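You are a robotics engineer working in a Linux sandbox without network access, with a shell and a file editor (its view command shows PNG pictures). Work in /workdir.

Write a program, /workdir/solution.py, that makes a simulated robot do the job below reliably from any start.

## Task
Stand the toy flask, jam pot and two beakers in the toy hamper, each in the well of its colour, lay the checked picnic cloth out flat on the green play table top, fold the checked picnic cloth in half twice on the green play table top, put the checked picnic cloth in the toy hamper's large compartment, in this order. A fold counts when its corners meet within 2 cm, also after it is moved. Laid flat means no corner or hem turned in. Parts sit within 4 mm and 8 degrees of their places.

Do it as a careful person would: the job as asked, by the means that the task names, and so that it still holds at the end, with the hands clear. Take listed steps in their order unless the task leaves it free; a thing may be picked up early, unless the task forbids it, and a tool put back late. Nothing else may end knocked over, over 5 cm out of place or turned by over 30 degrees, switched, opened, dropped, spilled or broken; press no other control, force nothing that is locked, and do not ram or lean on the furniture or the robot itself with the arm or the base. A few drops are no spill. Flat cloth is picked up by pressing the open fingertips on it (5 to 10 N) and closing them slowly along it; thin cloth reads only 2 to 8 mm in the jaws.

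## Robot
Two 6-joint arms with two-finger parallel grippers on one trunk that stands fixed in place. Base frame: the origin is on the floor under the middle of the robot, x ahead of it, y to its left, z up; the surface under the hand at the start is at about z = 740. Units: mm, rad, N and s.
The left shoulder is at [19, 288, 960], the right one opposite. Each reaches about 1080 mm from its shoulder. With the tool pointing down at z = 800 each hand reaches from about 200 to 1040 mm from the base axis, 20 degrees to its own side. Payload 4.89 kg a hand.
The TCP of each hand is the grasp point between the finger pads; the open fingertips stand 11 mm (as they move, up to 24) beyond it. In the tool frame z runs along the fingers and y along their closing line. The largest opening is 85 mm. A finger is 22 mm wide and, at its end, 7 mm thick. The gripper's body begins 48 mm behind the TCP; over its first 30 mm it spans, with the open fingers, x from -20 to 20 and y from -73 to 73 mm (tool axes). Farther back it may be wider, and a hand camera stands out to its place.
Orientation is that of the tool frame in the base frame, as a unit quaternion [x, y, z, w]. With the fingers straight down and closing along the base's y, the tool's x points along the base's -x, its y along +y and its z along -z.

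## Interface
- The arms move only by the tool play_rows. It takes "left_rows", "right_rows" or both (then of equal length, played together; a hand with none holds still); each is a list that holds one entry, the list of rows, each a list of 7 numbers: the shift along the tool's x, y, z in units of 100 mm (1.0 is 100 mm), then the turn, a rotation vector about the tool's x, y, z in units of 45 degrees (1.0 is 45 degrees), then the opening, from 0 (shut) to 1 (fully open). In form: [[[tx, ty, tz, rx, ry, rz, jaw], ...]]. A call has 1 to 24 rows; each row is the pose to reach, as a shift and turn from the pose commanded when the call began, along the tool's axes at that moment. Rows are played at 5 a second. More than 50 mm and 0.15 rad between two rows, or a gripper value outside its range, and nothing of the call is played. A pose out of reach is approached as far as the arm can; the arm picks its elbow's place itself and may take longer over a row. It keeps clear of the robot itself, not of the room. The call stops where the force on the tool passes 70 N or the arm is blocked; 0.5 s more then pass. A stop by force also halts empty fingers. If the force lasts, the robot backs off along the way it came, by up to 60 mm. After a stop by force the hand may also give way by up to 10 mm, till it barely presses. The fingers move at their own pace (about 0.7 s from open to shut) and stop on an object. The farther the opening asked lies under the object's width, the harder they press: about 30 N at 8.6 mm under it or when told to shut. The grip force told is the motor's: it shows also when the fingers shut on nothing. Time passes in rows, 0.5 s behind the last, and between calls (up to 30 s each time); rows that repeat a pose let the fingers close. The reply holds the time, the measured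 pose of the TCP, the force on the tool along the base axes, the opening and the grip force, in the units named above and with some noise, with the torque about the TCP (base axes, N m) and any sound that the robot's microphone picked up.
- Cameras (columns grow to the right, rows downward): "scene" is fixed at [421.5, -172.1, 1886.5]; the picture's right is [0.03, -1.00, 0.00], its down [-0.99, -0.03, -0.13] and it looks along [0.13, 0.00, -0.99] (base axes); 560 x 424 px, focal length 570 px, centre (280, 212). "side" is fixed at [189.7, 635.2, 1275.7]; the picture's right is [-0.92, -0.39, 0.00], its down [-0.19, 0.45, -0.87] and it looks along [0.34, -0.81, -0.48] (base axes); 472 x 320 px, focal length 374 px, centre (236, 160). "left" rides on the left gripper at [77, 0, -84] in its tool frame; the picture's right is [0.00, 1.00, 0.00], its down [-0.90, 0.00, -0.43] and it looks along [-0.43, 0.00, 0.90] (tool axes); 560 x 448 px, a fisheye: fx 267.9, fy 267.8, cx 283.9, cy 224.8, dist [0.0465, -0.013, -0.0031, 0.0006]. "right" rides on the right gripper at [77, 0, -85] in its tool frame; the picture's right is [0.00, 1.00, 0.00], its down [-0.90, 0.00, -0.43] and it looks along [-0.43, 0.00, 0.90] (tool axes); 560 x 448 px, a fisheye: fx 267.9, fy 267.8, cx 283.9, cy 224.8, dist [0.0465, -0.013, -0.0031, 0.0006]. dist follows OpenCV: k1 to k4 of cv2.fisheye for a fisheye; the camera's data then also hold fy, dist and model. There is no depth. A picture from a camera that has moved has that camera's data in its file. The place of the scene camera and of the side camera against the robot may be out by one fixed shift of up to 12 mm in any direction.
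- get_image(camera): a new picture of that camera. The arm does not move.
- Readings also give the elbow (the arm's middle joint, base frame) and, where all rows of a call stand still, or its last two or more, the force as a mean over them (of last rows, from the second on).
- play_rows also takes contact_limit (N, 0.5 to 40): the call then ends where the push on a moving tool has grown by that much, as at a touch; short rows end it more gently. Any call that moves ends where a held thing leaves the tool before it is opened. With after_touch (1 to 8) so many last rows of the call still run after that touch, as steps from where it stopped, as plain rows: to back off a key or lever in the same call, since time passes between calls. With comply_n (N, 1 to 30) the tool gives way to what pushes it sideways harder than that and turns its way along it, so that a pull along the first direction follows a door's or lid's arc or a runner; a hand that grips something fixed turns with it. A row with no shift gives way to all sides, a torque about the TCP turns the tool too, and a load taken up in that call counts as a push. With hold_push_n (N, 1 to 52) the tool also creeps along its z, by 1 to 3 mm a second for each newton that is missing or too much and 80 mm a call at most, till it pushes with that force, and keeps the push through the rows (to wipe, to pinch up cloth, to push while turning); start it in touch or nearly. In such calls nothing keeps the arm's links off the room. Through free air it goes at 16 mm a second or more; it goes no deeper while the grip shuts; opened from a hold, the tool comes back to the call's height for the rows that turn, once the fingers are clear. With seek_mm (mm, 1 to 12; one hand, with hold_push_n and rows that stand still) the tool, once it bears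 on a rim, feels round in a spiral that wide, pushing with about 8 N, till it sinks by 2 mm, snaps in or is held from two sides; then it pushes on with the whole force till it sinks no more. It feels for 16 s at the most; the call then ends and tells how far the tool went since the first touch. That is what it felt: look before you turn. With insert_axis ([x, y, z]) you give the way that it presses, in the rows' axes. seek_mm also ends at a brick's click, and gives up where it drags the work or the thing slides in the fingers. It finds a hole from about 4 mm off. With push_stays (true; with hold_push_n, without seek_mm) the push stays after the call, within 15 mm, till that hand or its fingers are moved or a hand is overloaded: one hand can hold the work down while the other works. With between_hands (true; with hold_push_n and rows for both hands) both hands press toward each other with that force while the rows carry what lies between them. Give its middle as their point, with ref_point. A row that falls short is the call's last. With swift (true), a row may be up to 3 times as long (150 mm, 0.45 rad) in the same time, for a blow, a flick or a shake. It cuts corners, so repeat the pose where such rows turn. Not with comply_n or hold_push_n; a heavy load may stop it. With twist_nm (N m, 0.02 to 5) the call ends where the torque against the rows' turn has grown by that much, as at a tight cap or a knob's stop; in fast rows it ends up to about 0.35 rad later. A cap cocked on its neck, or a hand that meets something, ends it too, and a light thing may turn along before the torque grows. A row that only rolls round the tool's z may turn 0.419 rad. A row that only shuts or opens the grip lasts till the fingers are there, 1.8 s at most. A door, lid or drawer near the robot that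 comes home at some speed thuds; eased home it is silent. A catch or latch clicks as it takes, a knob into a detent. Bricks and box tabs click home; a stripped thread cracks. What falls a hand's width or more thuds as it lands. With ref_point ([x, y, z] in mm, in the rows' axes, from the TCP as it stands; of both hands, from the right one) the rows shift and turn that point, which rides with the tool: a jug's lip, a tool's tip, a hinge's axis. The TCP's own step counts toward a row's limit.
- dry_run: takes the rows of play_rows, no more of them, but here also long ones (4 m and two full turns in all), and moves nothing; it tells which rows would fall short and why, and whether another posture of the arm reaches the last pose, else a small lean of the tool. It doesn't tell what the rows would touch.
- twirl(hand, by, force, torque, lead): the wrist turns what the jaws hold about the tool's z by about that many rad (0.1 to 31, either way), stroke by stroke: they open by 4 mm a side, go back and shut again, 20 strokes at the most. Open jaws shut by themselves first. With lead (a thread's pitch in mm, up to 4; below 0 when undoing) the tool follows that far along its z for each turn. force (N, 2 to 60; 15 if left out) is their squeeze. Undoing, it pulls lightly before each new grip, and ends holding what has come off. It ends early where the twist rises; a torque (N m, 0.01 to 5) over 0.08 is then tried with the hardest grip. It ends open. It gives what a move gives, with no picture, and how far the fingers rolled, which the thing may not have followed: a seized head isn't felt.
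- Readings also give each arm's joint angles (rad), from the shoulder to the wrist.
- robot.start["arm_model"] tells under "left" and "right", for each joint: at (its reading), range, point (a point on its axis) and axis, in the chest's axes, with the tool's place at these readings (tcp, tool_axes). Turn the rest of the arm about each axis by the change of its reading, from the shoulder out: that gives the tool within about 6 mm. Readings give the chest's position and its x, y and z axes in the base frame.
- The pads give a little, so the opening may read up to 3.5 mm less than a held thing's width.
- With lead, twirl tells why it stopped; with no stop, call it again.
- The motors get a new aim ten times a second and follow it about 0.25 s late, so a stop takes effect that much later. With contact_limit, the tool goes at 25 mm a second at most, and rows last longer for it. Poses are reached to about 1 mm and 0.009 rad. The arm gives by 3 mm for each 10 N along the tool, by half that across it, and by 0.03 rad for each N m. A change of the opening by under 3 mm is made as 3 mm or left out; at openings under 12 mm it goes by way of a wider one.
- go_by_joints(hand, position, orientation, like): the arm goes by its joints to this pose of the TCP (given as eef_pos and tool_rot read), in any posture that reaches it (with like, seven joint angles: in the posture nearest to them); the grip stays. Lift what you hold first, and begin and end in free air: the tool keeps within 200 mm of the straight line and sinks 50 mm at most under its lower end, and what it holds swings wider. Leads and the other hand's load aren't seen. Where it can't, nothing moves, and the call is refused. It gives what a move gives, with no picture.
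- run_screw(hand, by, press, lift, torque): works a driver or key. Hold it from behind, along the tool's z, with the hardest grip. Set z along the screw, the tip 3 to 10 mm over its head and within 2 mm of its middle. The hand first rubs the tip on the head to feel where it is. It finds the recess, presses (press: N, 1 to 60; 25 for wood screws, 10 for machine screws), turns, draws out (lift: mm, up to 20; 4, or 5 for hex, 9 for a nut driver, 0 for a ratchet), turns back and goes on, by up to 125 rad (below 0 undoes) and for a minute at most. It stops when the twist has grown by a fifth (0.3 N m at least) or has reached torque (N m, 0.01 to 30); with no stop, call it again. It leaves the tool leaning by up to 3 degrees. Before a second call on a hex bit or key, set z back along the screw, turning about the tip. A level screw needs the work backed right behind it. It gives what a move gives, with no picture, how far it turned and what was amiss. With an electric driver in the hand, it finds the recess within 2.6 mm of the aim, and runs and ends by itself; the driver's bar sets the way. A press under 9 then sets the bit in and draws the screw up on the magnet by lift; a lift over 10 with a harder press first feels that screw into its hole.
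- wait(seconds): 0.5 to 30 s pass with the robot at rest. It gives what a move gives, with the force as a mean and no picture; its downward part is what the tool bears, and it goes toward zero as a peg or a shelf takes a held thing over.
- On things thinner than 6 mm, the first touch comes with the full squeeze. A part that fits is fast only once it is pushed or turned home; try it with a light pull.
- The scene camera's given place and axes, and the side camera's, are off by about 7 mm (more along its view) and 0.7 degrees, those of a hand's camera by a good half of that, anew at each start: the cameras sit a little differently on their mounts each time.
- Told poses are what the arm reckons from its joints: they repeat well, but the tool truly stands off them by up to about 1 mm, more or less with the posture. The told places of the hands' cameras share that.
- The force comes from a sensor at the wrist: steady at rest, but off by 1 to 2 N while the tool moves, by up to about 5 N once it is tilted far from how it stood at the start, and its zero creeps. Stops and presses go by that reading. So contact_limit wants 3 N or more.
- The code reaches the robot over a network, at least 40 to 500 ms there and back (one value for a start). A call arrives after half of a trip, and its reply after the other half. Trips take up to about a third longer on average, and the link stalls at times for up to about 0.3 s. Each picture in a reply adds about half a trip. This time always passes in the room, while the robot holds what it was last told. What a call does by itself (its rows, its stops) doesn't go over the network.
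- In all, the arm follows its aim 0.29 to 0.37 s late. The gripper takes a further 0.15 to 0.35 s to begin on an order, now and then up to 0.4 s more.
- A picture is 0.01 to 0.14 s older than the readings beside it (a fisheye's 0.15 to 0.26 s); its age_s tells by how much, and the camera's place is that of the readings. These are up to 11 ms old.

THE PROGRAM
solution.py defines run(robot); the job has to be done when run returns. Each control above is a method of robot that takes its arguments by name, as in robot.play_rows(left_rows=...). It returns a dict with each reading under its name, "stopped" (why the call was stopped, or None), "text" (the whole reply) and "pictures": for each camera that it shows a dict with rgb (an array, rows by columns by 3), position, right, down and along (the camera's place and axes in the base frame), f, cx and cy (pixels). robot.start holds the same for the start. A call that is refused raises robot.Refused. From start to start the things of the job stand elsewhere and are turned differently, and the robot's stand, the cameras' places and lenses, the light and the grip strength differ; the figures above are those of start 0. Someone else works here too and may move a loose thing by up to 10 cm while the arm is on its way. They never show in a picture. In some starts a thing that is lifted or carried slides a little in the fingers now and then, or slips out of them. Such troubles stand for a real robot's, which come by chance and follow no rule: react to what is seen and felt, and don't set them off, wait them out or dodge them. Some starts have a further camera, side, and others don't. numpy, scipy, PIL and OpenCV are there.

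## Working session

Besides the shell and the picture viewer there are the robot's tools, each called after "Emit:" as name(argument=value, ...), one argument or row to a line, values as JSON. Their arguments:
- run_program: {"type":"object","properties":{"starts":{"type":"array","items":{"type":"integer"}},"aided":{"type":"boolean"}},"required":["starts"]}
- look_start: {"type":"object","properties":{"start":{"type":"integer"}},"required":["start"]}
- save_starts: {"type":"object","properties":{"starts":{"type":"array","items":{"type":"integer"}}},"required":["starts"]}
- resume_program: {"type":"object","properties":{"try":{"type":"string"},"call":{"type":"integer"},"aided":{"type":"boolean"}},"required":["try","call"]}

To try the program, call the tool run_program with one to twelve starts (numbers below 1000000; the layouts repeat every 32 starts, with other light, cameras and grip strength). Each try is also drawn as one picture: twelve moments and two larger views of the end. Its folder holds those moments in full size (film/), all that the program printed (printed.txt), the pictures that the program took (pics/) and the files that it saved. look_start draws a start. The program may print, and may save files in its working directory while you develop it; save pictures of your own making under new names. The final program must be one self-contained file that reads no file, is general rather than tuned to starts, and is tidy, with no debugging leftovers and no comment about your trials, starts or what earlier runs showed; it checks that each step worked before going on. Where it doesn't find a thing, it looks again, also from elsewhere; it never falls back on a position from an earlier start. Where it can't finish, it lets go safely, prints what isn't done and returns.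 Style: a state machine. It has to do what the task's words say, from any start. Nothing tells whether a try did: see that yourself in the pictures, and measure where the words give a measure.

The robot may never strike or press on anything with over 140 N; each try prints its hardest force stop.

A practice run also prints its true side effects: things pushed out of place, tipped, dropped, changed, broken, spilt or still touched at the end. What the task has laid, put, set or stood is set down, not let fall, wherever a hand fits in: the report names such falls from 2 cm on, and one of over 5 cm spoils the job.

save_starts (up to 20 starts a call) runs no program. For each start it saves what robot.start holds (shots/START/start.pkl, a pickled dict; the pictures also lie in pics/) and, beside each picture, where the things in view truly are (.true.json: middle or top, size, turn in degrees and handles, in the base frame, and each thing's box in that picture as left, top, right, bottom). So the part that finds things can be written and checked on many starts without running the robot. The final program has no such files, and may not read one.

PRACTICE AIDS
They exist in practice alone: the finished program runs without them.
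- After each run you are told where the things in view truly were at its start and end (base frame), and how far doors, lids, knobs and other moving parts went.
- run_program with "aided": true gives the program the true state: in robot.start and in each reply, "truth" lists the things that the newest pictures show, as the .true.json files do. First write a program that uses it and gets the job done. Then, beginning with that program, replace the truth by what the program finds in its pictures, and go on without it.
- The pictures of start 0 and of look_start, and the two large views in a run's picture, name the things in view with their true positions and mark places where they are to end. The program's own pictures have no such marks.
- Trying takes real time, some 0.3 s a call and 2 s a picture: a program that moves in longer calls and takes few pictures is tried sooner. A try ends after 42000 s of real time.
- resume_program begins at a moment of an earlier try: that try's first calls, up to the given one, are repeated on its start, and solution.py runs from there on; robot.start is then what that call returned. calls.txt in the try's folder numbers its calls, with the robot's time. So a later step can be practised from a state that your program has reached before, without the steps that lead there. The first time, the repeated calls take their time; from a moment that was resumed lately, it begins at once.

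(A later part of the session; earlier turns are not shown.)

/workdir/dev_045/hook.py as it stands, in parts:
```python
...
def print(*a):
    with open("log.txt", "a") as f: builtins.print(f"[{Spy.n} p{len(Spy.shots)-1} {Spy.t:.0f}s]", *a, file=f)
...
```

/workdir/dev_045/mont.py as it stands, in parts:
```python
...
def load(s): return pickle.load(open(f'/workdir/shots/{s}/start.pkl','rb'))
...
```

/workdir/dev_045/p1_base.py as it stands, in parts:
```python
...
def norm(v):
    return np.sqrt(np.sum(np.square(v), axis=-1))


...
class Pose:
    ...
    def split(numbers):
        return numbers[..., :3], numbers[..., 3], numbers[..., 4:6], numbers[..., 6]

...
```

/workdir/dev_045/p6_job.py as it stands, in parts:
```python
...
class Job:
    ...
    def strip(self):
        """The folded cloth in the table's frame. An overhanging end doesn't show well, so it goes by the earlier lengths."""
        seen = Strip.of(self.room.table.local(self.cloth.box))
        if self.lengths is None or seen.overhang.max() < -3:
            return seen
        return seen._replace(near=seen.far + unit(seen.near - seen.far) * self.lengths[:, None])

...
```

```bash
cd /workdir/dev; grep -n "def slides" -A32 p5_plan.py; for x in 044:169 044:206 045:244 045:255 045:271; do r=${x%:*}; s=${x#*:}; echo $x; grep -E "\] (slide|plan cost)" ../runs/${r}_start$s/log.txt | cut -c1-170 | head -5; done
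```

```text
156:    def slides(self, spots, start, goal):
157-        """Ways, each with its cost, in which open fingertips on these spots of the cloth slide it from frame to frame.
158-
159-        The fingers spread a little on the way, which keeps the cloth taut, and they turn it away from the table's edge.
160-        """
161-        swing, pair = goal.yaw - start.yaw, len(spots) == 2
162-        for hands, yaws in product(permutations(HANDS) if pair else [[RIGHT]],
163-                                   product(np.arange(-2, 2.1, 1 if pair else 0.25) * np.pi, repeat=len(spots))):
164-            stations, cost = [], 0.0
165-            for part in np.linspace(0, 1, 2 + int(3 * abs(swing))):
166-                detour = 35 * min(abs(swing), 1.0) * np.sin(np.pi * part) * heading(self.table.yaw)
167-                frame = Frame(start.origin + (goal.origin - start.origin) * part + detour, start.yaw + swing * part)
168-                points = at(frame.world(np.array(spots) * (1 + 0.02 * abs(swing) * part)), TABLE_Z + 2)
169-                poses, leaning = self.side_by_side({hand: self.level_poses(hand, point, frame.yaw + yaw, 60.0)
170-                                                    for hand, point, yaw in zip(hands, points, yaws)})
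171-                stations.append({hand: poses[hand].but(tip=at(point, poses[hand].tip[2])) for hand, point in zip(hands, points)})
172-                cost += leaning + sum(0.01 * abs(pose.yaw) for pose in poses.values())
173-                if np.isinf(cost):
174-                    break
175-            else:
176-                if self.is_clear({**PARKED, **stations[0]}, stations):
177-                    yield cost, stations
178-
179-    def stations(self, route_for):
180-        """What the best way along a route costs, endlessly much if there is none, and its stations.
181-
182-        The route depends on how far a hand leans as it scoops. The flatter it lies, the less it wedges the cloth aside.
183-        """
184-        best = dict.fromkeys(HANDS, (np.inf, []))
185-        for lean in np.arange(self.flattest_scoop, 0.55, -0.1):
186-            route = route_for(lean)
187-            steps, scooping = [step for part in route for step in part], len(route.enter) + len(route.shut)
188-            for hand, aslant, flip in product(HANDS, (0.2, 0.35, 0.1, 0.0, -0.2, -0.4, -0.55), (0.0, -np.pi, np.pi)):
044:169
[180 p50 454s] plan cost 0.3 swing -0.0 lead 0 [ 704.9 -212.5] end leans [0.0, 0.0]
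[192 p53 492s] slide [-88.   0.] [-43.7 -28.7] 1.56 ['0 0 0 0 1 1', '0 0 0 0 0 0']
[199 p55 521s] slide [-120.4    0. ] [26.8 -0.2] 0.04 ['0 0', '1 1']
[369 p100 961s] plan cost 0.3 swing -0.0 lead 0 [ 703.8 -212.7] end leans [0.0, 0.0]
[381 p103 1002s] slide [-88.4   0. ] [-42.9 -25.6] 1.55 ['0 0 0 0 1 1', '0 0 0 0 0 0']
044:206
[168 p64 390s] plan cost 2.5 swing -0.0 lead 0 [ 642.  -449.7] end leans [0.3, 0.0]
[180 p67 431s] slide [-90.9  30. ] [-53.6 -40.2] 1.56 ['0 0 0 0 0 0', '1 1 1 1 2 4']
[188 p69 474s] slide [-120.7   30.2] [31.1 -0.2] -0.03 ['4 3', '0 0']
[229 p83 582s] slide [-202.4   29.6] [46.7 -0.2] -0.08 ['0 0']
045:244
[312 p81 900s] plan cost 0.3 swing -0.0 lead 0 [ 744.2 -199.7] end leans [0.0, 0.0]
[326 p85 944s] slide [-88.1 -20. ] [-52.6   7.8] 1.56 ['0 0 0 0 0 0', '0 0 0 0 1 1']
[333 p87 978s] slide [-119.9  -20.8] [28.5 -0.1] 0.01 ['1 1', '0 0']
[372 p101 1071s] slide [-163.4    0. ] [128.7 -23.4] -0.0 ['0 0']
[378 p103 1087s] slide [-203.6    0.3] [43.4 -0.2] 0.03 ['0 0']
045:255
[212 p57 480s] plan cost 0.5 swing -0.1 lead 0 [ 688.1 -309.8] end leans [0.0, 0.0]
[226 p61 518s] slide [-87.7   0. ] [ 41.  -27.2] 1.57 ['0 0 0 0 1 1', '0 0 0 0 0 0']
[233 p63 543s] slide [-119.3    0. ] [26.2 -0. ] 0.03 ['0 0', '1 1']
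[274 p78 618s] slide [-162.8    0. ] [120.3   1.5] -0.05 ['0 0']
[280 p80 632s] slide [-203.    -0.9] [42.9 -0.1] 0.02 ['0 0']
045:271
[351 p85 905s] plan cost 1.6 swing -0.1 lead 0 [ 842.4 -254.5] end leans [0.4, 0.0]
[365 p89 951s] slide [-88.4   0. ] [-52.3 -10.9] -1.57 ['1 1 1 1 1 2', '0 0 0 0 0 0']
[372 p91 1000s] slide [-121.7   -5.1] [38.3 -0.2] 0.01 ['0 1', '3 1']
[411 p105 1086s] slide [-203.3  -17.6] [43.6 -0.2] 0.01 ['0 0']
```

```bash
cd /workdir/dev; sed -n 1,250p p5_plan.py
```

```text
# ---------------------------------------------------------------------------------------- planning

Site = namedtuple("Site", "point outward cost draw", defaults=(0.0,))
Plan = namedtuple("Plan", "grips carry lay swing goal cost")


class Grip(namedtuple("Grip", "pose outward cost draw", defaults=(0.0, 0.0))):
    """Where open fingertips touch down on the cloth, and how far the hand draws inward while they shut."""

    @property
    def shift(self):
        return at(-self.draw * heading(self.outward), 0.0)


def poses_of(grips):
    return {hand: grip.pose for hand, grip in grips.items()}


class Room:
    """What the arms have to keep clear of, and poses and ways that do so."""

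    SPARE = 4.0
    LEANS = np.arange(-0.8, 0.81, 0.1)

    def __init__(self, table, hamper):
        self.table, self.hamper = table, hamper
        self.loose, self.stood = {}, []
        self.flattest_scoop = 1.1

    @property
    def compartment(self):
        return Frame(self.hamper.world(COMPARTMENT), self.hamper.yaw)

    def in_well(self, toy):
        return Sighting(toy, at(self.hamper.world(toy.well), HAMPER_FLOOR_Z + toy.height / 2), UP)

    def slack(self, hand, pose):
        """How far the arm is, in this pose, from its limits and from anything in the room."""
        posture = Posture(hand, pose)
        balls, index = posture.balls, np.arange(len(Posture.RADII))
        (x, y), z = np.moveaxis(self.table.local(balls), -1, 0), balls[..., 2]
        gaps = [TABLE_HALF[0] + GAP_TO_BACK_WALL - x,
                TABLE_HALF[1] + y + np.where(z - Posture.RADII > SILL_Z, GAP_TO_SIDE_WALL, GAP_TO_SILL),
                np.where(index < Posture.HAND_AND_WRIST, norm(np.maximum(np.abs(balls[..., :2]) - CHEST_HALF, 0)), np.inf)]
        local = self.hamper.local(balls)
        blocks = [(np.where(index < Posture.FINGERTIPS, np.inf, np.maximum(-TABLE_HALF[0] - x, 0)), TABLE_Z),
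                  (norm(np.maximum(NEIGHBOUR_CORNER - self.table.local(balls), 0)), TABLE_Z + 4)]
        blocks += [(norm(np.maximum(np.abs(local - middle) - half, 0)), HAMPER_RIM_Z) for middle, half in HAMPER_WALLS]
        for thing in [*self.loose.values(), *map(self.in_well, self.stood)]:
            toy = thing.toy
            radius, rise = (toy.radius, toy.height / 2) if thing.upright else (toy.height / 2, toy.radius)
            blocks.append((np.maximum(norm((balls - thing.middle)[..., :2]) - radius, 0), thing.middle[2] + rise))
        gaps += [np.hypot(beside, np.maximum(z - top, 0)) - 18 * (index >= Posture.HAND) for beside, top in blocks]
        return np.minimum(posture.slack, np.min(np.min(gaps, axis=0) - Posture.RADII, axis=-1))

    def reaching(self, hand, pose, other_arm=None):
        """The pose, leaned no more than it takes to reach it and to clear the walls and the other arm's balls."""
        def slack(poses):
            gap = np.inf if other_arm is None else gap_between(Posture(hand, poses).balls, other_arm) - self.SPARE
            return np.minimum(np.minimum(self.slack(hand, poses), gap), 2 * self.SPARE)

        if slack(pose) == 2 * self.SPARE:
            return pose
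        leaned = pose.but(lean=pose.lean + self.extra_leans(hand, pose.tip))
        return leaned[np.argmax(slack(leaned))]

    def extra_leans(self, hand, point):
        away = bearing(point - ARM_BASE[hand])
        ways = heading(np.array([away, *self.table.yaw - np.pi * np.array([0.25, 0.5, 0.0, 1.0]), away + np.pi]))
        return (np.arange(0.0, 1.21, 0.1)[:, None, None] * ways).reshape(-1, 2)

    def viewpoint(self, target, distance, yaw=0.1, aslant=0.1):
        """A pose from which the right hand's camera sees the target."""
        poses = Pose(target, yaw, self.extra_leans(RIGHT, target))
        poses = poses.shifted(-poses.rot @ (distance * unit([-aslant, 0.0, 1.0]) + CAMERA_MOUNT))
        return poses[np.argmax(np.minimum(self.slack(RIGHT, poses), 2 * self.SPARE))]

    def is_clear(self, poses, stations):
        """Whether the way through the stations is free; arms that start in a tight spot may not go deeper."""
        path = path_through(poses, [{}, *stations], 25.0)
        gap = gap_between(*(Posture(hand, path[hand]).balls for hand in HANDS)) - self.SPARE
        slacks = [gap, *(self.slack(hand, path[hand]) for hand in HANDS)]
        return all(slack.min() >= min(0.0, slack[0] - 2) for slack in slacks)

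    def way(self, poses, goals, height):
        """Stations that take the hands up, across at the height and down to their goals without meeting."""
        park = {hand: {hand: PARKED[hand].but(opening=poses[hand].opening)} for hand in HANDS}
        single = {hand: {hand: goals[hand]} if hand in goals else {} for hand in HANDS}
        orders = ([goals], [single[RIGHT], single[LEFT]], [single[LEFT], single[RIGHT]],
                  [park[LEFT], single[RIGHT], single[LEFT]], [park[RIGHT], single[LEFT], single[RIGHT]],
                  [{**park[LEFT], **park[RIGHT]}, goals])
        for legs, level in product(orders, (height, height + 70)):
            now, stations = dict(poses), []
            for leg in filter(None, legs):
                for part in (0.0, 0.5, 1.0):
                    between = {hand: Pose(*Pose.split(now[hand].numbers * (1 - part) + goal.numbers * part))
                               for hand, goal in leg.items()}
                    stations.append({hand: self.reaching(hand, pose.shifted(UP * max(level - pose.tip[2], 0)))
                                     for hand, pose in between.items()})
                stations.append(leg)
                now.update(leg)
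            if self.is_clear(poses, stations):
                return stations
        return None

    def ways_down(self, tips):
        """Series of shifts that bring cloth held at these tips onto a free part of the table, the simplest first."""
        def is_free(points, margin):
            return max(self.table.beyond(TABLE_HALF, points).max(), -self.hamper.beyond(HAMPER_HALF, points).min()) < -margin

        height = tips[:, 2].min() - TABLE_Z
        spots = self.table.world(list(product(range(-130, 131, 65), range(-280, 41, 40))))
        if height < 130 and is_free(tips, 5):
            yield [(12 - height) * UP]
        for spot in sorted(spots, key=lambda spot: norm(spot - HANDY_PLACE)):
            across, rise = spot - tips[:, :2].mean(axis=0), max(300 - height, 0)
            if is_free(tips[:, :2] + across, 90):
                yield [rise * UP, at(across, rise), at(across, 12 - height)]

    def level_poses(self, hand, point, yaw, opening):
        """Poses whose level jaws touch down at the point, and a cost for each: endless where it isn't free."""
        leans = self.LEANS[:, None] * heading(yaw)
        ahead, rise = 8 * unit(leans) * ramp(norm(leans), 0.0, 0.2)[:, None], FINGER_HALF_WIDTH * np.sin(norm(leans))
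        poses = Pose(point + at(ahead, rise), yaw, leans, opening)
        return poses, np.where(self.slack(hand, poses) >= self.SPARE, norm(leans) + norm(leans) ** 2, np.inf)

    def side_by_side(self, choices):
        """The cheapest poses, out of each hand's choices, that keep clear of each other, and their cost."""
        costs = sum(np.ix_(*(cost for _, cost in choices.values())))
        if len(choices) == 2 and np.isfinite(costs.min()):
            one, other = (Posture(hand, poses).balls for hand, (poses, _) in choices.items())
            costs = np.where(gap_between(one[:, None], other) >= 4 * self.SPARE, costs, np.inf)
        best = np.unravel_index(costs.argmin(), costs.shape)
        return {hand: poses[index] for (hand, (poses, _)), index in zip(choices.items(), best)}, costs.min()

    def grips(self, sites, opening):
        """The ways for the hands to pinch, each at one of its sites, cheapest first."""
        choices = {hand: [] for hand in sites}
        for hand in sites:
            for site, flip in product(sites[hand], (-0.5, 0.5)):
                away = bearing(site.point - ARM_BASE[hand])
                yaw = away + wrap(site.outward + flip * np.pi - away)
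                poses, costs = self.level_poses(hand, site.point, yaw, opening)
                if np.isfinite(costs.min()) and self.table.beyond(TABLE_HALF, site.point) < -18:
                    choices[hand].append((site, (poses, costs + site.cost + 0.02 * abs(yaw - away))))
        ways = []
        for chosen in product(*choices.values()):
            poses, cost = self.side_by_side({hand: choice for hand, (_, choice) in zip(sites, chosen)})
            if np.isfinite(cost):
                ways.append({hand: Grip(poses[hand], site.outward, cost / len(sites), site.draw)
                             for hand, (site, _) in zip(sites, chosen)})
        return sorted(ways, key=lambda way: sum(grip.cost for grip in way.values()))

    def slides(self, spots, start, goal):
        """Ways, each with its cost, in which open fingertips on these spots of the cloth slide it from frame to frame.

        The fingers spread a little on the way, which keeps the cloth taut, and they turn it away from the table's edge.
        """
        swing, pair = goal.yaw - start.yaw, len(spots) == 2
        for hands, yaws in product(permutations(HANDS) if pair else [[RIGHT]],
                                   product(np.arange(-2, 2.1, 1 if pair else 0.25) * np.pi, repeat=len(spots))):
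            stations, cost = [], 0.0
            for part in np.linspace(0, 1, 2 + int(3 * abs(swing))):
                detour = 35 * min(abs(swing), 1.0) * np.sin(np.pi * part) * heading(self.table.yaw)
                frame = Frame(start.origin + (goal.origin - start.origin) * part + detour, start.yaw + swing * part)
                points = at(frame.world(np.array(spots) * (1 + 0.02 * abs(swing) * part)), TABLE_Z + 2)
                poses, leaning = self.side_by_side({hand: self.level_poses(hand, point, frame.yaw + yaw, 60.0)
                                                    for hand, point, yaw in zip(hands, points, yaws)})
                stations.append({hand: poses[hand].but(tip=at(point, poses[hand].tip[2])) for hand, point in zip(hands, points)})
                cost += leaning + sum(0.01 * abs(pose.yaw) for pose in poses.values())
                if np.isinf(cost):
                    break
            else:
                if self.is_clear({**PARKED, **stations[0]}, stations):
                    yield cost, stations

    def stations(self, route_for):
        """What the best way along a route costs, endlessly much if there is none, and its stations.

        The route depends on how far a hand leans as it scoops. The flatter it lies, the less it wedges the cloth aside.
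        """
        best = dict.fromkeys(HANDS, (np.inf, []))
        for lean in np.arange(self.flattest_scoop, 0.55, -0.1):
            route = route_for(lean)
            steps, scooping = [step for part in route for step in part], len(route.enter) + len(route.shut)
            for hand, aslant, flip in product(HANDS, (0.2, 0.35, 0.1, 0.0, -0.2, -0.4, -0.55), (0.0, -np.pi, np.pi)):
                cost, poses = 1.1 - lean + 0.6 * abs(aslant - 0.2) + 0.03 * abs(flip), []
                for ideal in (step.pose(hand, self.table, aslant, flip) for step in steps):
                    if cost >= best[hand][0]:
                        break
                    pose = ideal if len(poses) < scooping or self.slack(hand, ideal) >= 0 else self.reaching(hand, ideal)
                    poses.append(pose.shifted(ideal.lower_fingertip - pose.lower_fingertip))
                    is_free = self.slack(hand, poses[-1]) >= (2 if len(poses) == 1 else -2)
                    cost += 2 * norm(pose.lean - ideal.lean) / len(steps) if is_free else np.inf
                best[hand] = min(best[hand], (cost, poses), key=lambda entry: entry[0])
        stations = [dict(zip(HANDS, pair)) for pair in zip(*(poses for _, poses in best.values()))]
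        if not stations or not self.way(PARKED, stations[0], TRAVEL_Z):
            return np.inf, None
        paths = path_through(stations[0], stations, 25.0)
        gap = gap_between(*(Posture(hand, path).balls for hand, path in paths.items()), Posture.FINGERTIPS).min()
        remaining = iter(stations)
        return (sum(cost for cost, _ in best.values()) + (max(20 - gap, 0) / 15) ** 2,
                Route(*(list(islice(remaining, len(part))) for part in route)))

    def places(self, hold, tips):
        """Frames, each with a cost, in which the cloth fits on the table and the tips reach, now and next time.

        Where the reach is short, a hem that is drawn over the near edge may be left hanging there.
        """
        origins = Map(self.table, TABLE_HALF, 12.0).points[..., :2].reshape(-1, 1, 2)
        border, places = np.vstack([spaced(np.array(hold.footprint), 30.0), hold.footprint]), []
        border = np.vstack([border, border.mean(axis=0)])
        for yaw in self.table.yaw + np.radians((0, 15, 30) if hold.dip else np.arange(-180, 180, 15)):
            points = origins + rotated(border, yaw)
            hanging = np.clip(8 - TABLE_HALF[0] - self.table.local(points)[..., :1], 0, 80 * (hold.dip > 0))
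            points = points + hanging * heading(self.table.yaw)
            crowding = np.maximum(self.table.beyond(TABLE_HALF - 30, points), -self.hamper.beyond(HAMPER_HALF + 45, points))
            cost = (np.maximum(crowding.max(axis=1), 0) / 24) ** 3 + hanging.max(axis=(1, 2)) / 70
            cost += hold.keenness * abs(wrap(yaw - hold.lead))
            cost += norm(points.mean(axis=1) - HANDY_PLACE) / 500
            cost += 2 * ramp(norm(origins + rotated(hold.next_grips, yaw) - ARM_BASE[LEFT][:2]).min(axis=1), 930, 1030)
            for (hand, tip), back in product(tips.items(), (0,) if hold.dip else (0, hold.slope[0][0])):
                spots = origins[:, 0] + rotated(tip - (back, 0), yaw)
                distance, (x, y) = norm(spots - ARM_BASE[hand][:2]), self.table.local(spots).T
                cost += 0.3 * ramp(distance, 950, 1090) if back else 1.3 * ramp(distance, 900, 1100)
                cost[(distance > 1090) | (x > TABLE_HALF[0] - 45) | (y < 70 - TABLE_HALF[1])] = np.inf
            for _ in range(3):
                best = cost.argmin()
                places.append((cost[best], Frame(origins[best, 0], yaw)))
                cost[norm(origins[:, 0] - origins[best]) < 20] = np.inf
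        return [place for place in places if place[0] < 6]

    def track(self, goal, hold, tips):
        """The frames and heights that held cloth is drawn through to the goal.

        With a dip, the free hem first hangs below the table's near edge, which combs it backward.
        """
        if not hold.dip:
            return [(Frame(goal.world((-back, 0)), goal.yaw), height) for back, height in hold.slope]
        landing = [(back, height) for back, height in hold.slope if height < hold.dip]
        track = self.track(goal, Hold(landing, 0), tips)
        while self.table.local(track[0][0].world(tips))[:, 0].max() > -TABLE_HALF[0] - 40:
            (origin, yaw), _ = track[0]
            bend = np.clip(self.table.yaw - yaw, -0.12, 0.12)
            track.insert(0, (Frame(origin - 20 * heading(yaw + bend / 2), yaw + bend), hold.dip))
        return [(track[0][0], hold.slope[0][1]), *track[:-len(landing):3], *track[-len(landing):]]

    def landing(self, grips, start, goal, hold):
```

```bash
cd /workdir/dev; python3 f6.py 043 044 045 | cut -c1-125; python3 f4.py 045 2>&1 | tail -14 | cut -c1-150
```

```text
043  101 sw -0.0 L [ 3 -5  1] R [ 1 -4  7] width top 296 bot 297 pre 294 292 prez [1 9] [5 2] [0.2, 0.0]
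043  101 sw -0.0 L [-3 -3 11] R [-3  4  0] width top 280 bot 287 pre 278 284 prez [14  1] [1 7] [0.1, 0.0]
043  120 sw -0.0 L [ 8 -8 16] R [-5  2  0] width top 283 bot 293 pre 280 290 prez [21  1] [1 4] [0.0, 0.0]
043  130 sw -0.1 L [2 6 0] R [-28   3   2] width top 296 bot 293 pre 295 282 prez [1 3] [3 1] [0.0, 0.0]
043  130 sw -0.1 L [2 3 0] R [-5  3  0] width top 292 bot 292 pre 290 285 prez [1 1] [3 1] [0.0, 0.0]
043  132 sw -0.0 L [0 4 5] R [0 7 1] width top 293 bot 296 pre 293 289 prez [1 1] [6 4] [0.0, 0.0]
043  137 sw  0.1 L [ 3 -3 14] R [-5  3  1] width top 289 bot 295 pre 290 284 prez [14  1] [3 2] [0.0, 0.0]
043  140 sw -0.1 L [-3  2  3] R [-1  3  0] width top 294 bot 295 pre 293 285 prez [5 1] [4 3] [0.0, 0.0]
043  140 sw  0.0 L [ 4 -4  0] R [ 4 -4  0] width top 293 bot 293 pre 294 287 prez [1 1] [1 1] [0.0, 0.0]
043  175 sw  0.0 L [-5  7  0] R [-1 17  1] width top 285 bot 295 pre 280 292 prez [1 2] [1 1] [0.3, 0.0]
043   94 sw -0.0 L [-1 -9  0] R [-3 -2  0] width top 291 bot 298 pre 291 294 prez [1 1] [1 3] [0.0, 0.0]
043   96 sw  0.0 L [1 6 2] R [ 0  9 11] width top 289 bot 292 pre 288 287 prez [2 9] [1 1] [0.0, 0.0]
043   96 sw -0.1 L [-2 -8  0] R [-9  2  4] width top 287 bot 297 pre 278 287 prez [1 3] [1 9] [0.0, 0.0]
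043   97 sw -0.1 L [ 2 -5  3] R [-3 -2  2] width top 293 bot 296 pre 293 289 prez [1 1] [4 1] [0.0, 0.0]
043   97 sw  0.0 L [-6  8  0] R [13  4 -1] width top 294 bot 290 pre 292 282 prez [1 1] [5 1] [0.1, 0.0]
043   99 sw  0.1 L [ 2 -5  1] R [3 2 1] width top 291 bot 298 pre 288 294 prez [1 1] [1 2] [0.0, 0.0]
044  152 sw  0.0 L [ 4 -8  1] R [-3 -3  1] width top 292 bot 297 pre 294 289 prez [1 3] [1 1] [0.0, 0.0]
044  160 sw -0.0 L [ -6 -11   1] R [-3 -2 11] width top 286 bot 296 pre 288 291 prez [ 1 10] [1 6] [0.0, 0.0]
044  160 sw  0.1 L [-2 -8  3] R [ 4 -5 11] width top 291 bot 294 pre 288 290 prez [ 3 15] [2 3] [0.0, 0.0]
044  162 sw -0.0 L [ 2 -2  1] R [0 2 1] width top 293 bot 297 pre 293 290 prez [1 1] [1 1] [0.0, 0.0]
044  163 sw  0.0 L [-2 -2  0] R [0 2 6] width top 293 bot 297 pre 291 290 prez [1 4] [2 1] [0.0, 0.0]
044  164 sw -0.1 L [ 1 -8  2] R [-1 -4  6] width top 291 bot 295 pre 288 282 prez [1 5] [1 8] [0.0, 0.0]
044  165 sw -0.0 L [ 0 -7  1] R [ 0 -1  8] width top 291 bot 297 pre 291 292 prez [1 9] [1 3] [0.1, 0.0]
044  169 sw -0.0 L [ 2 -9  7] R [ 0 -4  5] width top 289 bot 294 pre 289 287 prez [7 5] [4 1] [0.0, 0.0]
044  169 sw -0.0 L [-1 -9  2] R [-4 -3  3] width top 292 bot 298 pre 292 295 prez [1 3] [1 1] [0.0, 0.0]
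044  172 sw -0.1 L [  4 -13  10] R [-7 -8  0] width top 291 bot 296 pre 290 286 prez [8 1] [5 3] [0.0, 0.0]
044  172 sw -0.2 L [ -1 -12  10] R [-3 -8  6] width top 290 bot 294 pre 289 286 prez [10  3] [5 8] [0.1, 0.0]
044  182 sw  0.0 L [ 0 -3  0] R [-5  3  0] width top 291 bot 297 pre 290 288 prez [3 1] [1 6] [0.0, 0.0]
044  190 sw -0.0 L [-3  0  1] R [2 4 2] width top 287 bot 291 pre 287 286 prez [1 1] [3 2] [0.0, 0.0]
044  206 sw -0.0 L [-4 -6  7] R [2 1 1] width top 290 bot 297 pre 288 296 prez [2 1] [4 3] [0.3, 0.0]
045  231 sw  0.1 L [-3 -1  0] R [2 5 4] width top 290 bot 296 pre 289 292 prez [1 2] [2 1] [0.1, 0.0]
045  234 sw  0.2 L [  3 -14   8] R [-2 -6  0] width top 286 bot 295 pre 282 291 prez [6 1] [3 7] [0.0, 0.0]
045  234 sw -0.1 L [3 1 0] R [ 7 20 20] width top 275 bot 294 pre 275 287 prez [ 1 18] [1 1] [0.0, 0.0]
045  235 sw -0.0 L [-2 -2  6] R [0 1 5] width top 291 bot 294 pre 287 289 prez [4 4] [6 1] [0.0, 0.0]
045  239 sw -1.5 L [ 2 11  9] R [ 4 29 16] width top 273 bot 291 pre 273 290 prez [ 9 18] [1 1] [0.3, 0.2]
045  240 sw -0.0 L [0 1 1] R [-1  6  4] width top 290 bot 295 pre 288 287 prez [1 6] [1 1] [0.0, 0.0]
045  241 sw -0.0 L [ 1 -3  4] R [7 2 3] width top 291 bot 296 pre 290 291 prez [3 2] [6 1] [0.0, 0.0]
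045  244 sw -0.0 L [  1 -10   2] R [ 1 -6 10] width top 292 bot 296 pre 294 286 prez [1 7] [3 7] [0.0, 0.0]
045  247 sw -0.0 L [-5  5  3] R [ 6 11  9] width top 286 bot 292 pre 287 282 prez [1 8] [6 1] [0.0, 0.0]
045  248 sw -0.2 L [-9  2  0] R [ 4 20  1] width top 278 bot 296 pre 274 291 prez [1 1] [1 1] [0.0, 0.0]
045  252 sw  0.0 L [ -4 -16  10] R [ -1 -11   7] width top 288 bot 293 pre 284 286 prez [9 7] [ 1 11] [0.0, 0.0]
045  255 sw -0.1 L [ -1 -13  -3] R [ -4 -10   0] width top 286 bot 289 pre 290 280 prez [1 1] [1 1] [0.0, 0.0]
045  271 sw -0.1 L [ 1 -2  5] R [0 7 3] width top 285 bot 294 pre 289 287 prez [4 2] [10  1] [0.4, 0.0]
[ 0. -3.  0.  2.] [3.3 6.5 5.9 8. ]
045 231 R  p83 down  -3,  6,21 -10,  1,25 | half  -3,  3,22  -9, -2,26 | end  -1, -1, 9   1, -6, 3 far [0 0] top 16 8.0 [0.4, 1.2, 0.5]
045 234 L  p90 down  15, -8,18   0, -5,21 | half  13, -3, 4   4, -3, 2 | end  11, -2, 3   4, -3, 2 far [1 0] top 19 8.0 [1.2, -2.1, 3.1]
045 235 R  p56 down  -6,  3,24   1,  8,21 | half  -6,  1,24   1,  7,22 | end   2, -2, 2   3,  1,12 far [0 0] top 16 8.3 [2.2, 2.7, -0.2]
045 239 R  p73 down   3,  1,22  -3,  5,17 | half   3, -1,23  -3,  2,18 | end  12, -5, 7   0, -1,10 far [ 4 -8] top 22 7.0 [-3.6, -1.9, 2.4]
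045 240 L  p61 down   6, -5,22  -2, -1,26 | half   8, -2, 3   5,  0, 2 | end   7, -2, 3   6,  0, 2 far [ 2 -2] top 16 8.7 [-2.1, 0.0, 2.4]
045 241 R  p58 down   4,  0,25  -2, -1,24 | half   4, -2,25  -2, -4,25 | end   5, -8,10   3,-11, 2 far [ 0 -3] top 15 6.8 [1.3, -0.6, 0.2]
045 244 R  p97 down   3,  6,29  -9,  9,22 | half   3,  3,30  -8,  6,23 | end   7, -3,13   2,  0, 8 far [ 0 -4] top 19 6.0 [-1.2, -0.6, 0.8]
045 247 R p106 down  -2,  7,20  -4, 13,15 | half  -2,  5,21  -4, 11,16 | end   2,  1,10  -2,  6,15 far [-3 -2] top 25 8.0 [-2.1, -1.7, 0.5]
045 248 R  p71 down   7, 12,16   6,  5,21 | half   8,  8,18   7,  1,23 | end   7,  2, 8  12, -5, 9 far [-1 -5] top 13 6.5 [-0.6, -1.6, 1.2]
045 252 L  p94 down   5, -1,19  -3, -3,15 | half  13, -2, 5   1, -8,16 | end  13, -2, 5   2, -7,14 far [0 0] top 21 6.5 [2.4, 0.5, 2.9]
045 255 R  p74 down  -3,  5,23 -83,100, 3 | half  -3,  4,23 -83,100, 3 | end   3,  0, 2 -83,100, 3 far [-1  0] top 19 7.5 [-2.8, 0.1, 2.7]
045 271 R p101 down  -2,  8,19 -16,  1,23 | half  -2,  8,19 -16,  1,23 | end  -4,  4,14 -12, -6, 7 far [-1  0] top 17 7.5 [-0.6, -1.4, 1.7]
```

```bash
cd /workdir/dev; sed -n 250,463p p5_plan.py
```

```text
    def landing(self, grips, start, goal, hold):
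        """The poses that the hands end in, once they have taken the pinched cloth from frame to frame, and their cost."""
        swing, choices = wrap(goal.yaw - start.yaw), {}
        heights = floor_under(goal.origin, self.hamper) + hold.slope[-1][1] + FINGER_HALF_WIDTH * np.sin(np.abs(self.LEANS))
        for hand, grip in grips.items():
            spot, yaw = goal.world(hold.widened(start.local(grip.pose.tip + grip.shift))), grip.pose.yaw + swing
            poses = Pose(at(spot, heights), yaw, self.LEANS[:, None] * heading(yaw), 0.0)
            cost = 0.5 * norm(poses.lean) + 0.6 * norm(poses.lean - rotated(grip.pose.lean, swing))
            opened = poses.but(opening=44.0).shifted(at(hold.stroke * heading(grip.outward + swing), 0))
            choices[hand] = poses, np.where(np.minimum(self.slack(hand, poses), self.slack(hand, opened)) >= 1, cost, np.inf)
        return self.side_by_side(choices)

    def carrying(self, grips, ends, start, goal, hold):
        """The plan that takes the hands from their grips to those ends, or None."""
        spots = {hand: start.local(grip.pose.tip + grip.shift) for hand, grip in grips.items()}
        wide = {hand: hold.widened(spot) for hand, spot in spots.items()}
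        track, floor = self.track(goal, hold, list(wide.values())), floor_under(goal.origin, self.hamper)
        (first, top), swing = track[0], wrap(goal.yaw - start.yaw)
        first_swing = swing + first.yaw - goal.yaw

        def station(frame, tips, height, part=1.0):
            turned, poses, other_arm = frame.yaw - first.yaw + first_swing, {}, None
            for hand in sorted(grips, key=SIDE.get):
                grip = grips[hand].pose
                lean = rotated(grip.lean * (1 - part) + rotated(ends[hand].lean, -swing) * part, turned)
                pose = Pose(at(frame.world(tips[hand]), floor + height), grip.yaw + turned, lean, 0.0)
                poses[hand] = self.reaching(hand, pose, other_arm)
                other_arm = Posture(hand, poses[hand]).balls
            return poses

        carry = [station(Frame(start.origin + (first.origin - start.origin) * part, first.yaw - first_swing * (1 - part)),
                         spots, top, part) for part in np.linspace(0, 1, 5)]
        lay = [station(frame, wide, height) for frame, height in track[:-1]] + [ends]
        drawn_back = {hand: pose.but(opening=44.0).shifted(at(hold.stroke * heading(grips[hand].outward + swing), 0) - 40 * pose.rot[:, 2])
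                      for hand, pose in ends.items()}
        if not self.is_clear({**PARKED, **poses_of(grips)}, [*carry, *lay, drawn_back]):
            return None
        return Plan(grips, carry, lay, swing, goal, 0.0)

    def plan(self, ways, start, places, hold):
        """The cheapest plan out of the ways to grip and the places to lay the cloth, or None."""
        tries = []
        for grips, (cost, goal) in product(ways, places):
            swing = wrap(goal.yaw - start.yaw)
            line = bearing(grips[RIGHT].pose.tip - grips[LEFT].pose.tip) + swing if len(grips) == 2 else -1.0
            rolls = [bearing(goal.origin - ARM_BASE[hand][:2]) - grip.pose.yaw - swing for hand, grip in grips.items()]
            if -2.6 < line < 0.6 and np.max(np.abs(rolls)) < np.pi:
                tries.append((cost + sum(grip.cost for grip in grips.values()) + 0.1 * abs(swing), grips, goal))
        best, attempts = None, Counter()
        for cost, grips, goal in sorted(tries, key=lambda entry: entry[0])[:900]:
            if best and cost > best.cost - 0.15 or attempts.total() > 160:
                break
            if attempts[id(grips)] < 12 and attempts[id(goal)] < 4:
                ends, awkwardness = self.landing(grips, start, goal, hold)
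                if cost + awkwardness < (best.cost if best else np.inf):
                    plan = self.carrying(grips, ends, start, goal, hold)
                    best = plan._replace(cost=cost + awkwardness) if plan else best
                    attempts.update((id(grips), id(goal)))
        return best

    def plan_on_table(self, ways, start, hold):
        """The cheapest plan that lays the cloth on the table: over its edge, else down a long or a short slope."""
        plans, plain = [], hold._replace(dip=0.0)
        kinds = [(plain, 1.5), (plain._replace(slope=np.array(hold.slope) * (0.82, 1.0)), 2.0)]
        for kind, cost in [(hold, 0.0), *kinds] if hold.dip else [(kind, cost - 1.5) for kind, cost in kinds]:
            if ways and not any(plan.cost < cost + 1.0 for plan in plans):
                tips = {hand: hold.widened(start.local(grip.pose.tip)) for hand, grip in ways[0].items()}
                plan = self.plan(ways, start, self.places(kind, tips), kind)
                plans += [plan._replace(cost=plan.cost + cost)] if plan else []
        return min(plans, key=lambda plan: plan.cost, default=None)


class Hold(namedtuple("Hold", "slope stroke footprint next_grips lead keenness widen dip",
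                      defaults=((), [(0, 0)], 0.0, 0.25, 0.0, 0.0))):
    """How held cloth comes down, in a frame at the held corner, hem or fold with x the way that it is drawn.

    The slope lists the tips' distances back from the end and their heights. The hands move apart by widen
    before it, and outward by the stroke as they open. The lead is the heading that suits best, and the
    keenness is what each rad off it costs.
    """

    def widened(self, tip):
        return tip + (0, np.sign(tip[1]) * self.widen / 2)


HANDY_PLACE = np.array([620.0, -100.0])
LANDING = [(30, 38), (-10, 30), (0, 6)]
CORNER_HOLD = Hold([(410, 380), *LANDING], 27, [(20, 0), (-260, 100), (-390, 0), (-260, -100)], [(-45, 0)], 2.0)
HALF_CLOTH = CLOTH_SIDE / 2 * np.array([(0, -1), (0, 1), (-1, 1), (-1, -1)])
FOLD_HOLD = Hold([(200, 150), (200, 124), (140, 98), (60, 48), (0, 5)], 0, HALF_CLOTH, side_middles(HALF_CLOTH)[::2], dip=65.0)


def hem_hold(span, widen, surer_side, true_hem):
    """Both hands on one edge. Unless they are a side's length apart, some cloth lies beyond the less sure corner.

    A true hem is best drawn over the table's edge; any other edge may be a fold with more cloth ahead of it.
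    """
    skew = np.arccos(min(CLOTH_SIDE / span, 1.0))
    beyond = 0.8 * (CLOTH_SIDE * (np.cos(skew) + np.sin(skew)) - span)
    left, right = (span / 2 + (beyond if way * surer_side < 0 else 0.0) for way in (1, -1))
    front, back = 25 if true_hem else 65, -4 - CLOTH_SIDE * np.cos(skew)
    footprint = np.array([(front, -span / 2), (front, span / 2), (back, left), (back, -right)])
    return Hold([(310, 290), (300, 245), (160, 125), *LANDING], 27, footprint, side_middles(footprint),
                keenness=1.0 if true_hem else 0.25, widen=widen, dip=120.0 * true_hem)


def corner_sites(cloth, corner, hamper, lead, paired):
    """Where to pinch with both fingertips on the cloth next to a corner: across either edge, or along the middle.

    A hem held at both ends is best pinched along its length, for a flap that leads the way is apt to turn under.
    """
    middle, sites = unit(corner.sides.sum(axis=0)), []
    for inward in (*(unit(middle - side * (side @ middle)) for side in corner.sides), middle):
        if inward is middle:
            spots, cost = corner.point + (CORNER_INSET + np.arange(8, 24, 3)[:, None]) * middle, 0.5 * ramp(corner.angle, 0.9, 1.4)
        else:
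            along = unit(middle - inward * (inward @ middle))
            spots, cost = corner.point + CORNER_INSET * inward + np.arange(14, 40, 3)[:, None] * along, 0.0
        leading = -inward @ heading(lead)
        cost, draw = cost + (1.4 * abs(leading) if paired else 0.4 * (1 - leading)), paired * CORNER_PINCH / 4 * (1 - leading ** 2)
        for index, spot in enumerate(spots):
            if cloth.depth(spot + 26 * inward) > 7 and cloth.depth(spot - 22 * inward) > 2:
                sites.append(Site(at(spot, floor_under(spot, hamper) + 5), bearing(-inward), cost + 0.12 * index, draw))
                break
    return sites


class Step(namedtuple("Step", "tips height roll lean opening", defaults=(0.0,))):
    """Both hands as they lean in to hold a cloth's side edges by their faces; the roll turns the held end over.

    The places of the lower fingertips are given in the table's frame, the left one first.
    """

    def pose(self, hand, table, aslant, flip):
        """Pointing aslant toward the table keeps the knuckles off its edge.

        A hand that has to lean the other way still closes along that edge; it dips less and keeps back while it is low.
        A flip of half a turn changes only the side that the hand's camera is on.
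        """
        height = self.height + 0.4 * min(aslant, 0) * min(self.height, 0)
        back = 1.3 * self.lean * max(0.05 - aslant, 0) * max(8 - height, 0) * (self.roll == 0)
        tips = table.world(self.tips - (back, 0))
        ahead, skew = bearing(left_of(tips[1] - tips[0])), SIDE[hand] * aslant * max(np.cos(self.roll), -1.0 * (aslant > 0))
        pose = Pose(at(tips[HANDS.index(hand)], TABLE_Z + height), ahead + skew * (aslant > 0) + flip + SIDE[hand] * self.roll,
                    -SIDE[hand] * self.lean * left_of(heading(ahead + skew)), self.opening)
        return pose.shifted(pose.tip - pose.lower_fingertip)

    def opened(self, opening, out=0.0, up=0.0):
        return self._replace(tips=self.tips + out * OUTWARD, height=self.height + up, opening=opening)

    def leaving(self, out, rise):
        """Steps that draw the lower fingertips out from under the cloth, with the upper ones well clear of it."""
        return [self.opened(13.0, 3), self.opened(34.0, 3), self.opened(34.0, out, rise), self.opened(34.0, out + 13, rise + 35)]


Route = namedtuple("Route", "enter shut lift land leave")
OUTWARD = np.array([(0.0, 1.0), (0.0, -1.0)])
SLACK = 4.5  # Shutting jaws take up some of the cloth between the hands, so each hand comes this much closer.


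class Strip(namedtuple("Strip", "near far")):
    """Folded cloth at the table's near edge: its near and its far corners in the table's frame, the left ones first."""

    @classmethod
    def of(cls, corners):
        return cls(*(end[np.argsort(-end[:, 1])] for end in corners[np.argsort(corners[:, 0])].reshape(2, 2, 2)))

    @property
    def overhang(self):
        return -TABLE_HALF[0] - self.near[:, 0]

    def tips(self, inset):
        part = (-TABLE_HALF[0] - GRIP_OFF_EDGE - self.near[:, :1]) / (self.far - self.near)[:, :1]
        return self.near + part * (self.far - self.near) - inset * OUTWARD

    def scoop(self, inset, lean):
        """Steps that bring the lower fingertips under the drooping side edges, and steps that raise them as the jaws shut."""
        held = Step(self.tips(inset), 1.0, 0.0, lean)
        widest = min((35 + inset / np.tan(lean)) / np.sin(lean), 62.0)
        depth = widest * np.sin(lean) - 18
        beside, back = held.opened(widest, inset + 11), held._replace(tips=held.tips - (6, 0)).opened(widest, inset + 11)
        return ([back._replace(height=14), back._replace(height=-11), beside._replace(height=-11),
                 beside._replace(height=1 - depth), held.opened(widest, 0, -depth)],
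                [held.opened(opening, 0, -depth * (opening / widest) ** 2) for opening in (*np.linspace(widest - 5, 14, 7), 0.0)])

    def folding(self, drawn, lean):
        """The route that lays the near end on the far one, once the cloth is drawn that far toward the robot."""
        inset, along = 15, unit(self.far - self.near)
        tips = self.tips(inset + SLACK)
        beyond_tips = (tips - self.near)[:, :1] - 3 + drawn / 30
        across = norm(tips[0] - tips[1]) / 2 * unit(self.far - self.far.mean(axis=0))
        start, end = tips - (drawn, 0), self.far.mean(axis=0) + across - along * beyond_tips + (-drawn, 2)
        rising = [(-0.06, 50, 0.4)] if drawn else [(0.03, 20, 0.25), (0.16, 56, 0.8)]
        rising += [(0.33, 105, 1.3), (0.5, norm(end - start).mean() / 2 - 14, np.pi / 2)]
        lift, land = ([Step(start + part * (end - start) - 3 * np.sin(roll) * OUTWARD, height, roll, leaning)
                       for part, height, roll, leaning in half] for half in (
            [(part, height, roll, min(lean + height / 300, 1.05)) for part, height, roll in rising],
            [(0.67, 105, 1.85, 1.05), (0.85, 52, 2.35, 0.95), (0.96, 24, 2.9, 0.85), (1.0, 11, np.pi, 0.85)]))
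        return Route(*self.scoop(inset, lean), lift, land, land[-1].leaving(inset + SLACK + 8, 2))

    def packing(self, place, lean):
        """The route that hangs the cloth by its near end and draws it over the far rim into the compartment's frame.

        The rim combs the free corners backward.
        """
        inset = 20
        tips = self.tips(inset + SLACK)
        length, across = np.mean(self.far[:, 0] - tips[:, 0]), norm(tips[0] - tips[1]) / 2 * OUTWARD
        behind, over, short, end = (place.world(across + (x, 0)) for x in (114, 40, -20, CLOTH_SIDE / 4 - length))
        lift = [Step(tips + (ahead, 0), height, roll, min(lean + height / 300, 1.0)) for ahead, height, roll in (
            (0, 14, 0.0), (10, 32, 0.3), (70, 120, 0.8), (110, length + 50, 0.9))]
        land = [Step(behind, length + 12, 0.9, 1.0), Step(over, 102, 0.7, 0.9), Step(short, 55, 0.35, 0.8),
                Step(end + 2 * OUTWARD, 15, 0.0, 0.55)]
        return Route(*self.scoop(inset, lean), [*lift, Step(behind, length + 50, 0.9, 1.0)], land, land[-1].leaving(19, 16))
```

```bash
cd /workdir/dev; cat > f8.py <<'E'
# fold-1 skew against shear before the fold
import sys,re,glob,numpy as np
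R=[];T=[]
for r in sys.argv[1:]:
  for f in sorted(glob.glob(f'/workdir/runs/{r}_start*/log.txt')):
    s=f.split('start')[1].split('/')[0]; st=0
    for l in open(f):
        w=l.split('] ',1)[-1].split(); C=np.array(re.findall(r'(-?\d+),(-?\d+),(-?\d+)',l),float)
        if not w: continue
        if w[0]=='plan': st=1; swing=float(w[4]); lead=np.radians(float(w[6]))
        if w[0]=='pinched' and st: pin=l.split('pinched')[1].strip()
        if w[0]=='While': st=0
        if w[0]=='SEE' and len(C)==4:
            if st:
                a=lead-swing; fwd=pre[:,:2]@[np.cos(a),np.sin(a)]; o=np.argsort(fwd); top,bot=o[:2],o[2:]
                M=np.array([[np.cos(lead),np.sin(lead)],[-np.sin(lead),np.cos(lead)]]); Q=np.c_[C[:,:2]@M.T,C[:,2]]
                top=top[np.argsort(-Q[top,1])]; bot=bot[np.argsort(-Q[bot,1])]; d=Q[top]-Q[bot]
                line=(pre[top[0],:2]+pre[bot[0],:2]-pre[top[1],:2]-pre[bot[1],:2]); line/=np.linalg.norm(line)
                sh=(pre[top,:2].mean(0)-pre[bot,:2].mean(0))@line
                R.append((d[:,1].mean(),sh,(d[0,0]-d[1,0])/2,swing)); T.append(r+':'+s); st=0
            pre=C
R=np.array(R); print(np.corrcoef(R.T).round(2)[0], R.std(0).round(1),R.mean(0).round(1))
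k=np.linalg.lstsq(np.c_[R[:,1:3],np.ones(len(R))],R[:,0],rcond=None)[0]; print(k,(R[:,0]-np.c_[R[:,1:3],np.ones(len(R))]@k).std())
print('; '.join('%s %d %d %d'%(T[i][4:],*R[i,:3]) for i in np.argsort(R[:,0])))
E
python3 f8.py 041 043 044 045
```

```text
[ 1.    0.89 -0.22 -0.23] [6.6 9.6 3.5 0.4] [-0.7 -1.4 -0.  -0.1]
[0.73306412 0.63293606 0.33180622] 2.318573536658045
252 -13 -17 -1; 48 -11 -7 -3; 255 -11 -16 1; 172 -10 -18 5; 234 -10 -16 3; 67 -10 -9 -3; 172 -10 -15 1; 98 -8 -10 0; 244 -8 -10 0; 160 -6 -7 -1; 169 -6 -7 1; 160 -6 -4 -3; 169 -6 -6 1; 164 -6 -13 1; 94 -5 -8 1; 152 -5 -5 3; 101 -4 -1 1; 165 -4 -8 0; 69 -4 -6 -2; 140 -4 -1 0; 97 -3 -4 2; 96 -3 -10 3; 120 -3 -12 6; 48 -2 -6 2; 67 -2 -4 3; 206 -2 -1 -3; 105 -2 -3 3; 99 -1 -4 0; 235 0 0 -1; 241 0 8 -3; 162 0 -2 1; 137 0 -2 4; 163 0 -2 -1; 182 0 0 2; 101 0 -4 0; 88 1 -4 2; 64 2 2 -3; 142 2 9 -2; 190 2 3 -2; 231 2 3 -2; 271 2 -2 0; 140 2 -5 -1; 62 3 5 -5; 130 3 -2 3; 100 3 9 -2; 240 3 5 0; 67 4 9 -1; 130 4 -8 15; 132 5 7 0; 97 6 12 -9; 142 7 4 0; 96 7 9 0; 247 8 17 -5; 98 8 13 -1; 234 10 14 -2; 248 11 21 -6; 175 12 14 -2; 239 20 21 -1
```

```bash
cd /workdir/dev; cat > h9.py <<'E'
import pickle,numpy as np
E=pickle.load(open('/tmp/h6.pkl','rb')); nr=np.linalg.norm; R=[]
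for a,b in zip(E,E[1:]):
    if a['st']==0 and b['st']==1:
        B=a['box']; d=nr(B[0]-B[2])-nr(B[1]-B[3]); C=b['C']; D=nr(C[:,None,:2]-C[:,:2],axis=-1); S=min(max(D[0,1],D[2,3]),max(D[0,3],D[1,2]))
        T=a['C'][:,:2]; T=T[[nr(T-q,axis=1).argmin() for q in B]]; R.append((abs(d),S,d,nr(T[0]-T[2])-nr(T[1]-T[3])))
R=np.array(R); print(np.corrcoef(R[:,2],R[:,3])[0,1],np.polyfit(R[:,3],R[:,2],1),(R[:,2]-R[:,3]).std())
for lo,hi in ((0,4),(4,8),(8,12),(12,16),(16,20),(20,50)): print(lo,hi,np.sort(R[(R[:,0]>=lo)&(R[:,0]<hi),1]).astype(int))
E
python3 h9.py
```

```text
0.8446100463707341 [0.73656199 1.03039094] 6.886889001060596
0 4 [ 4  5  5  5  5  5  5  5  5  5  5  5  5  6  7  7  7  8 11 25]
4 8 [ 2  2  4  5  5  5  6  7  8  8  9  9 10 10 15 28]
8 12 [ 2  4  5  6  6  6  8  8  8  9 12 12 13 16 16]
12 16 [ 7  7  9 13 17 29]
16 20 [ 3  3  7  9 10 15 20]
20 50 [ 9 12 13 13 15 21]
```

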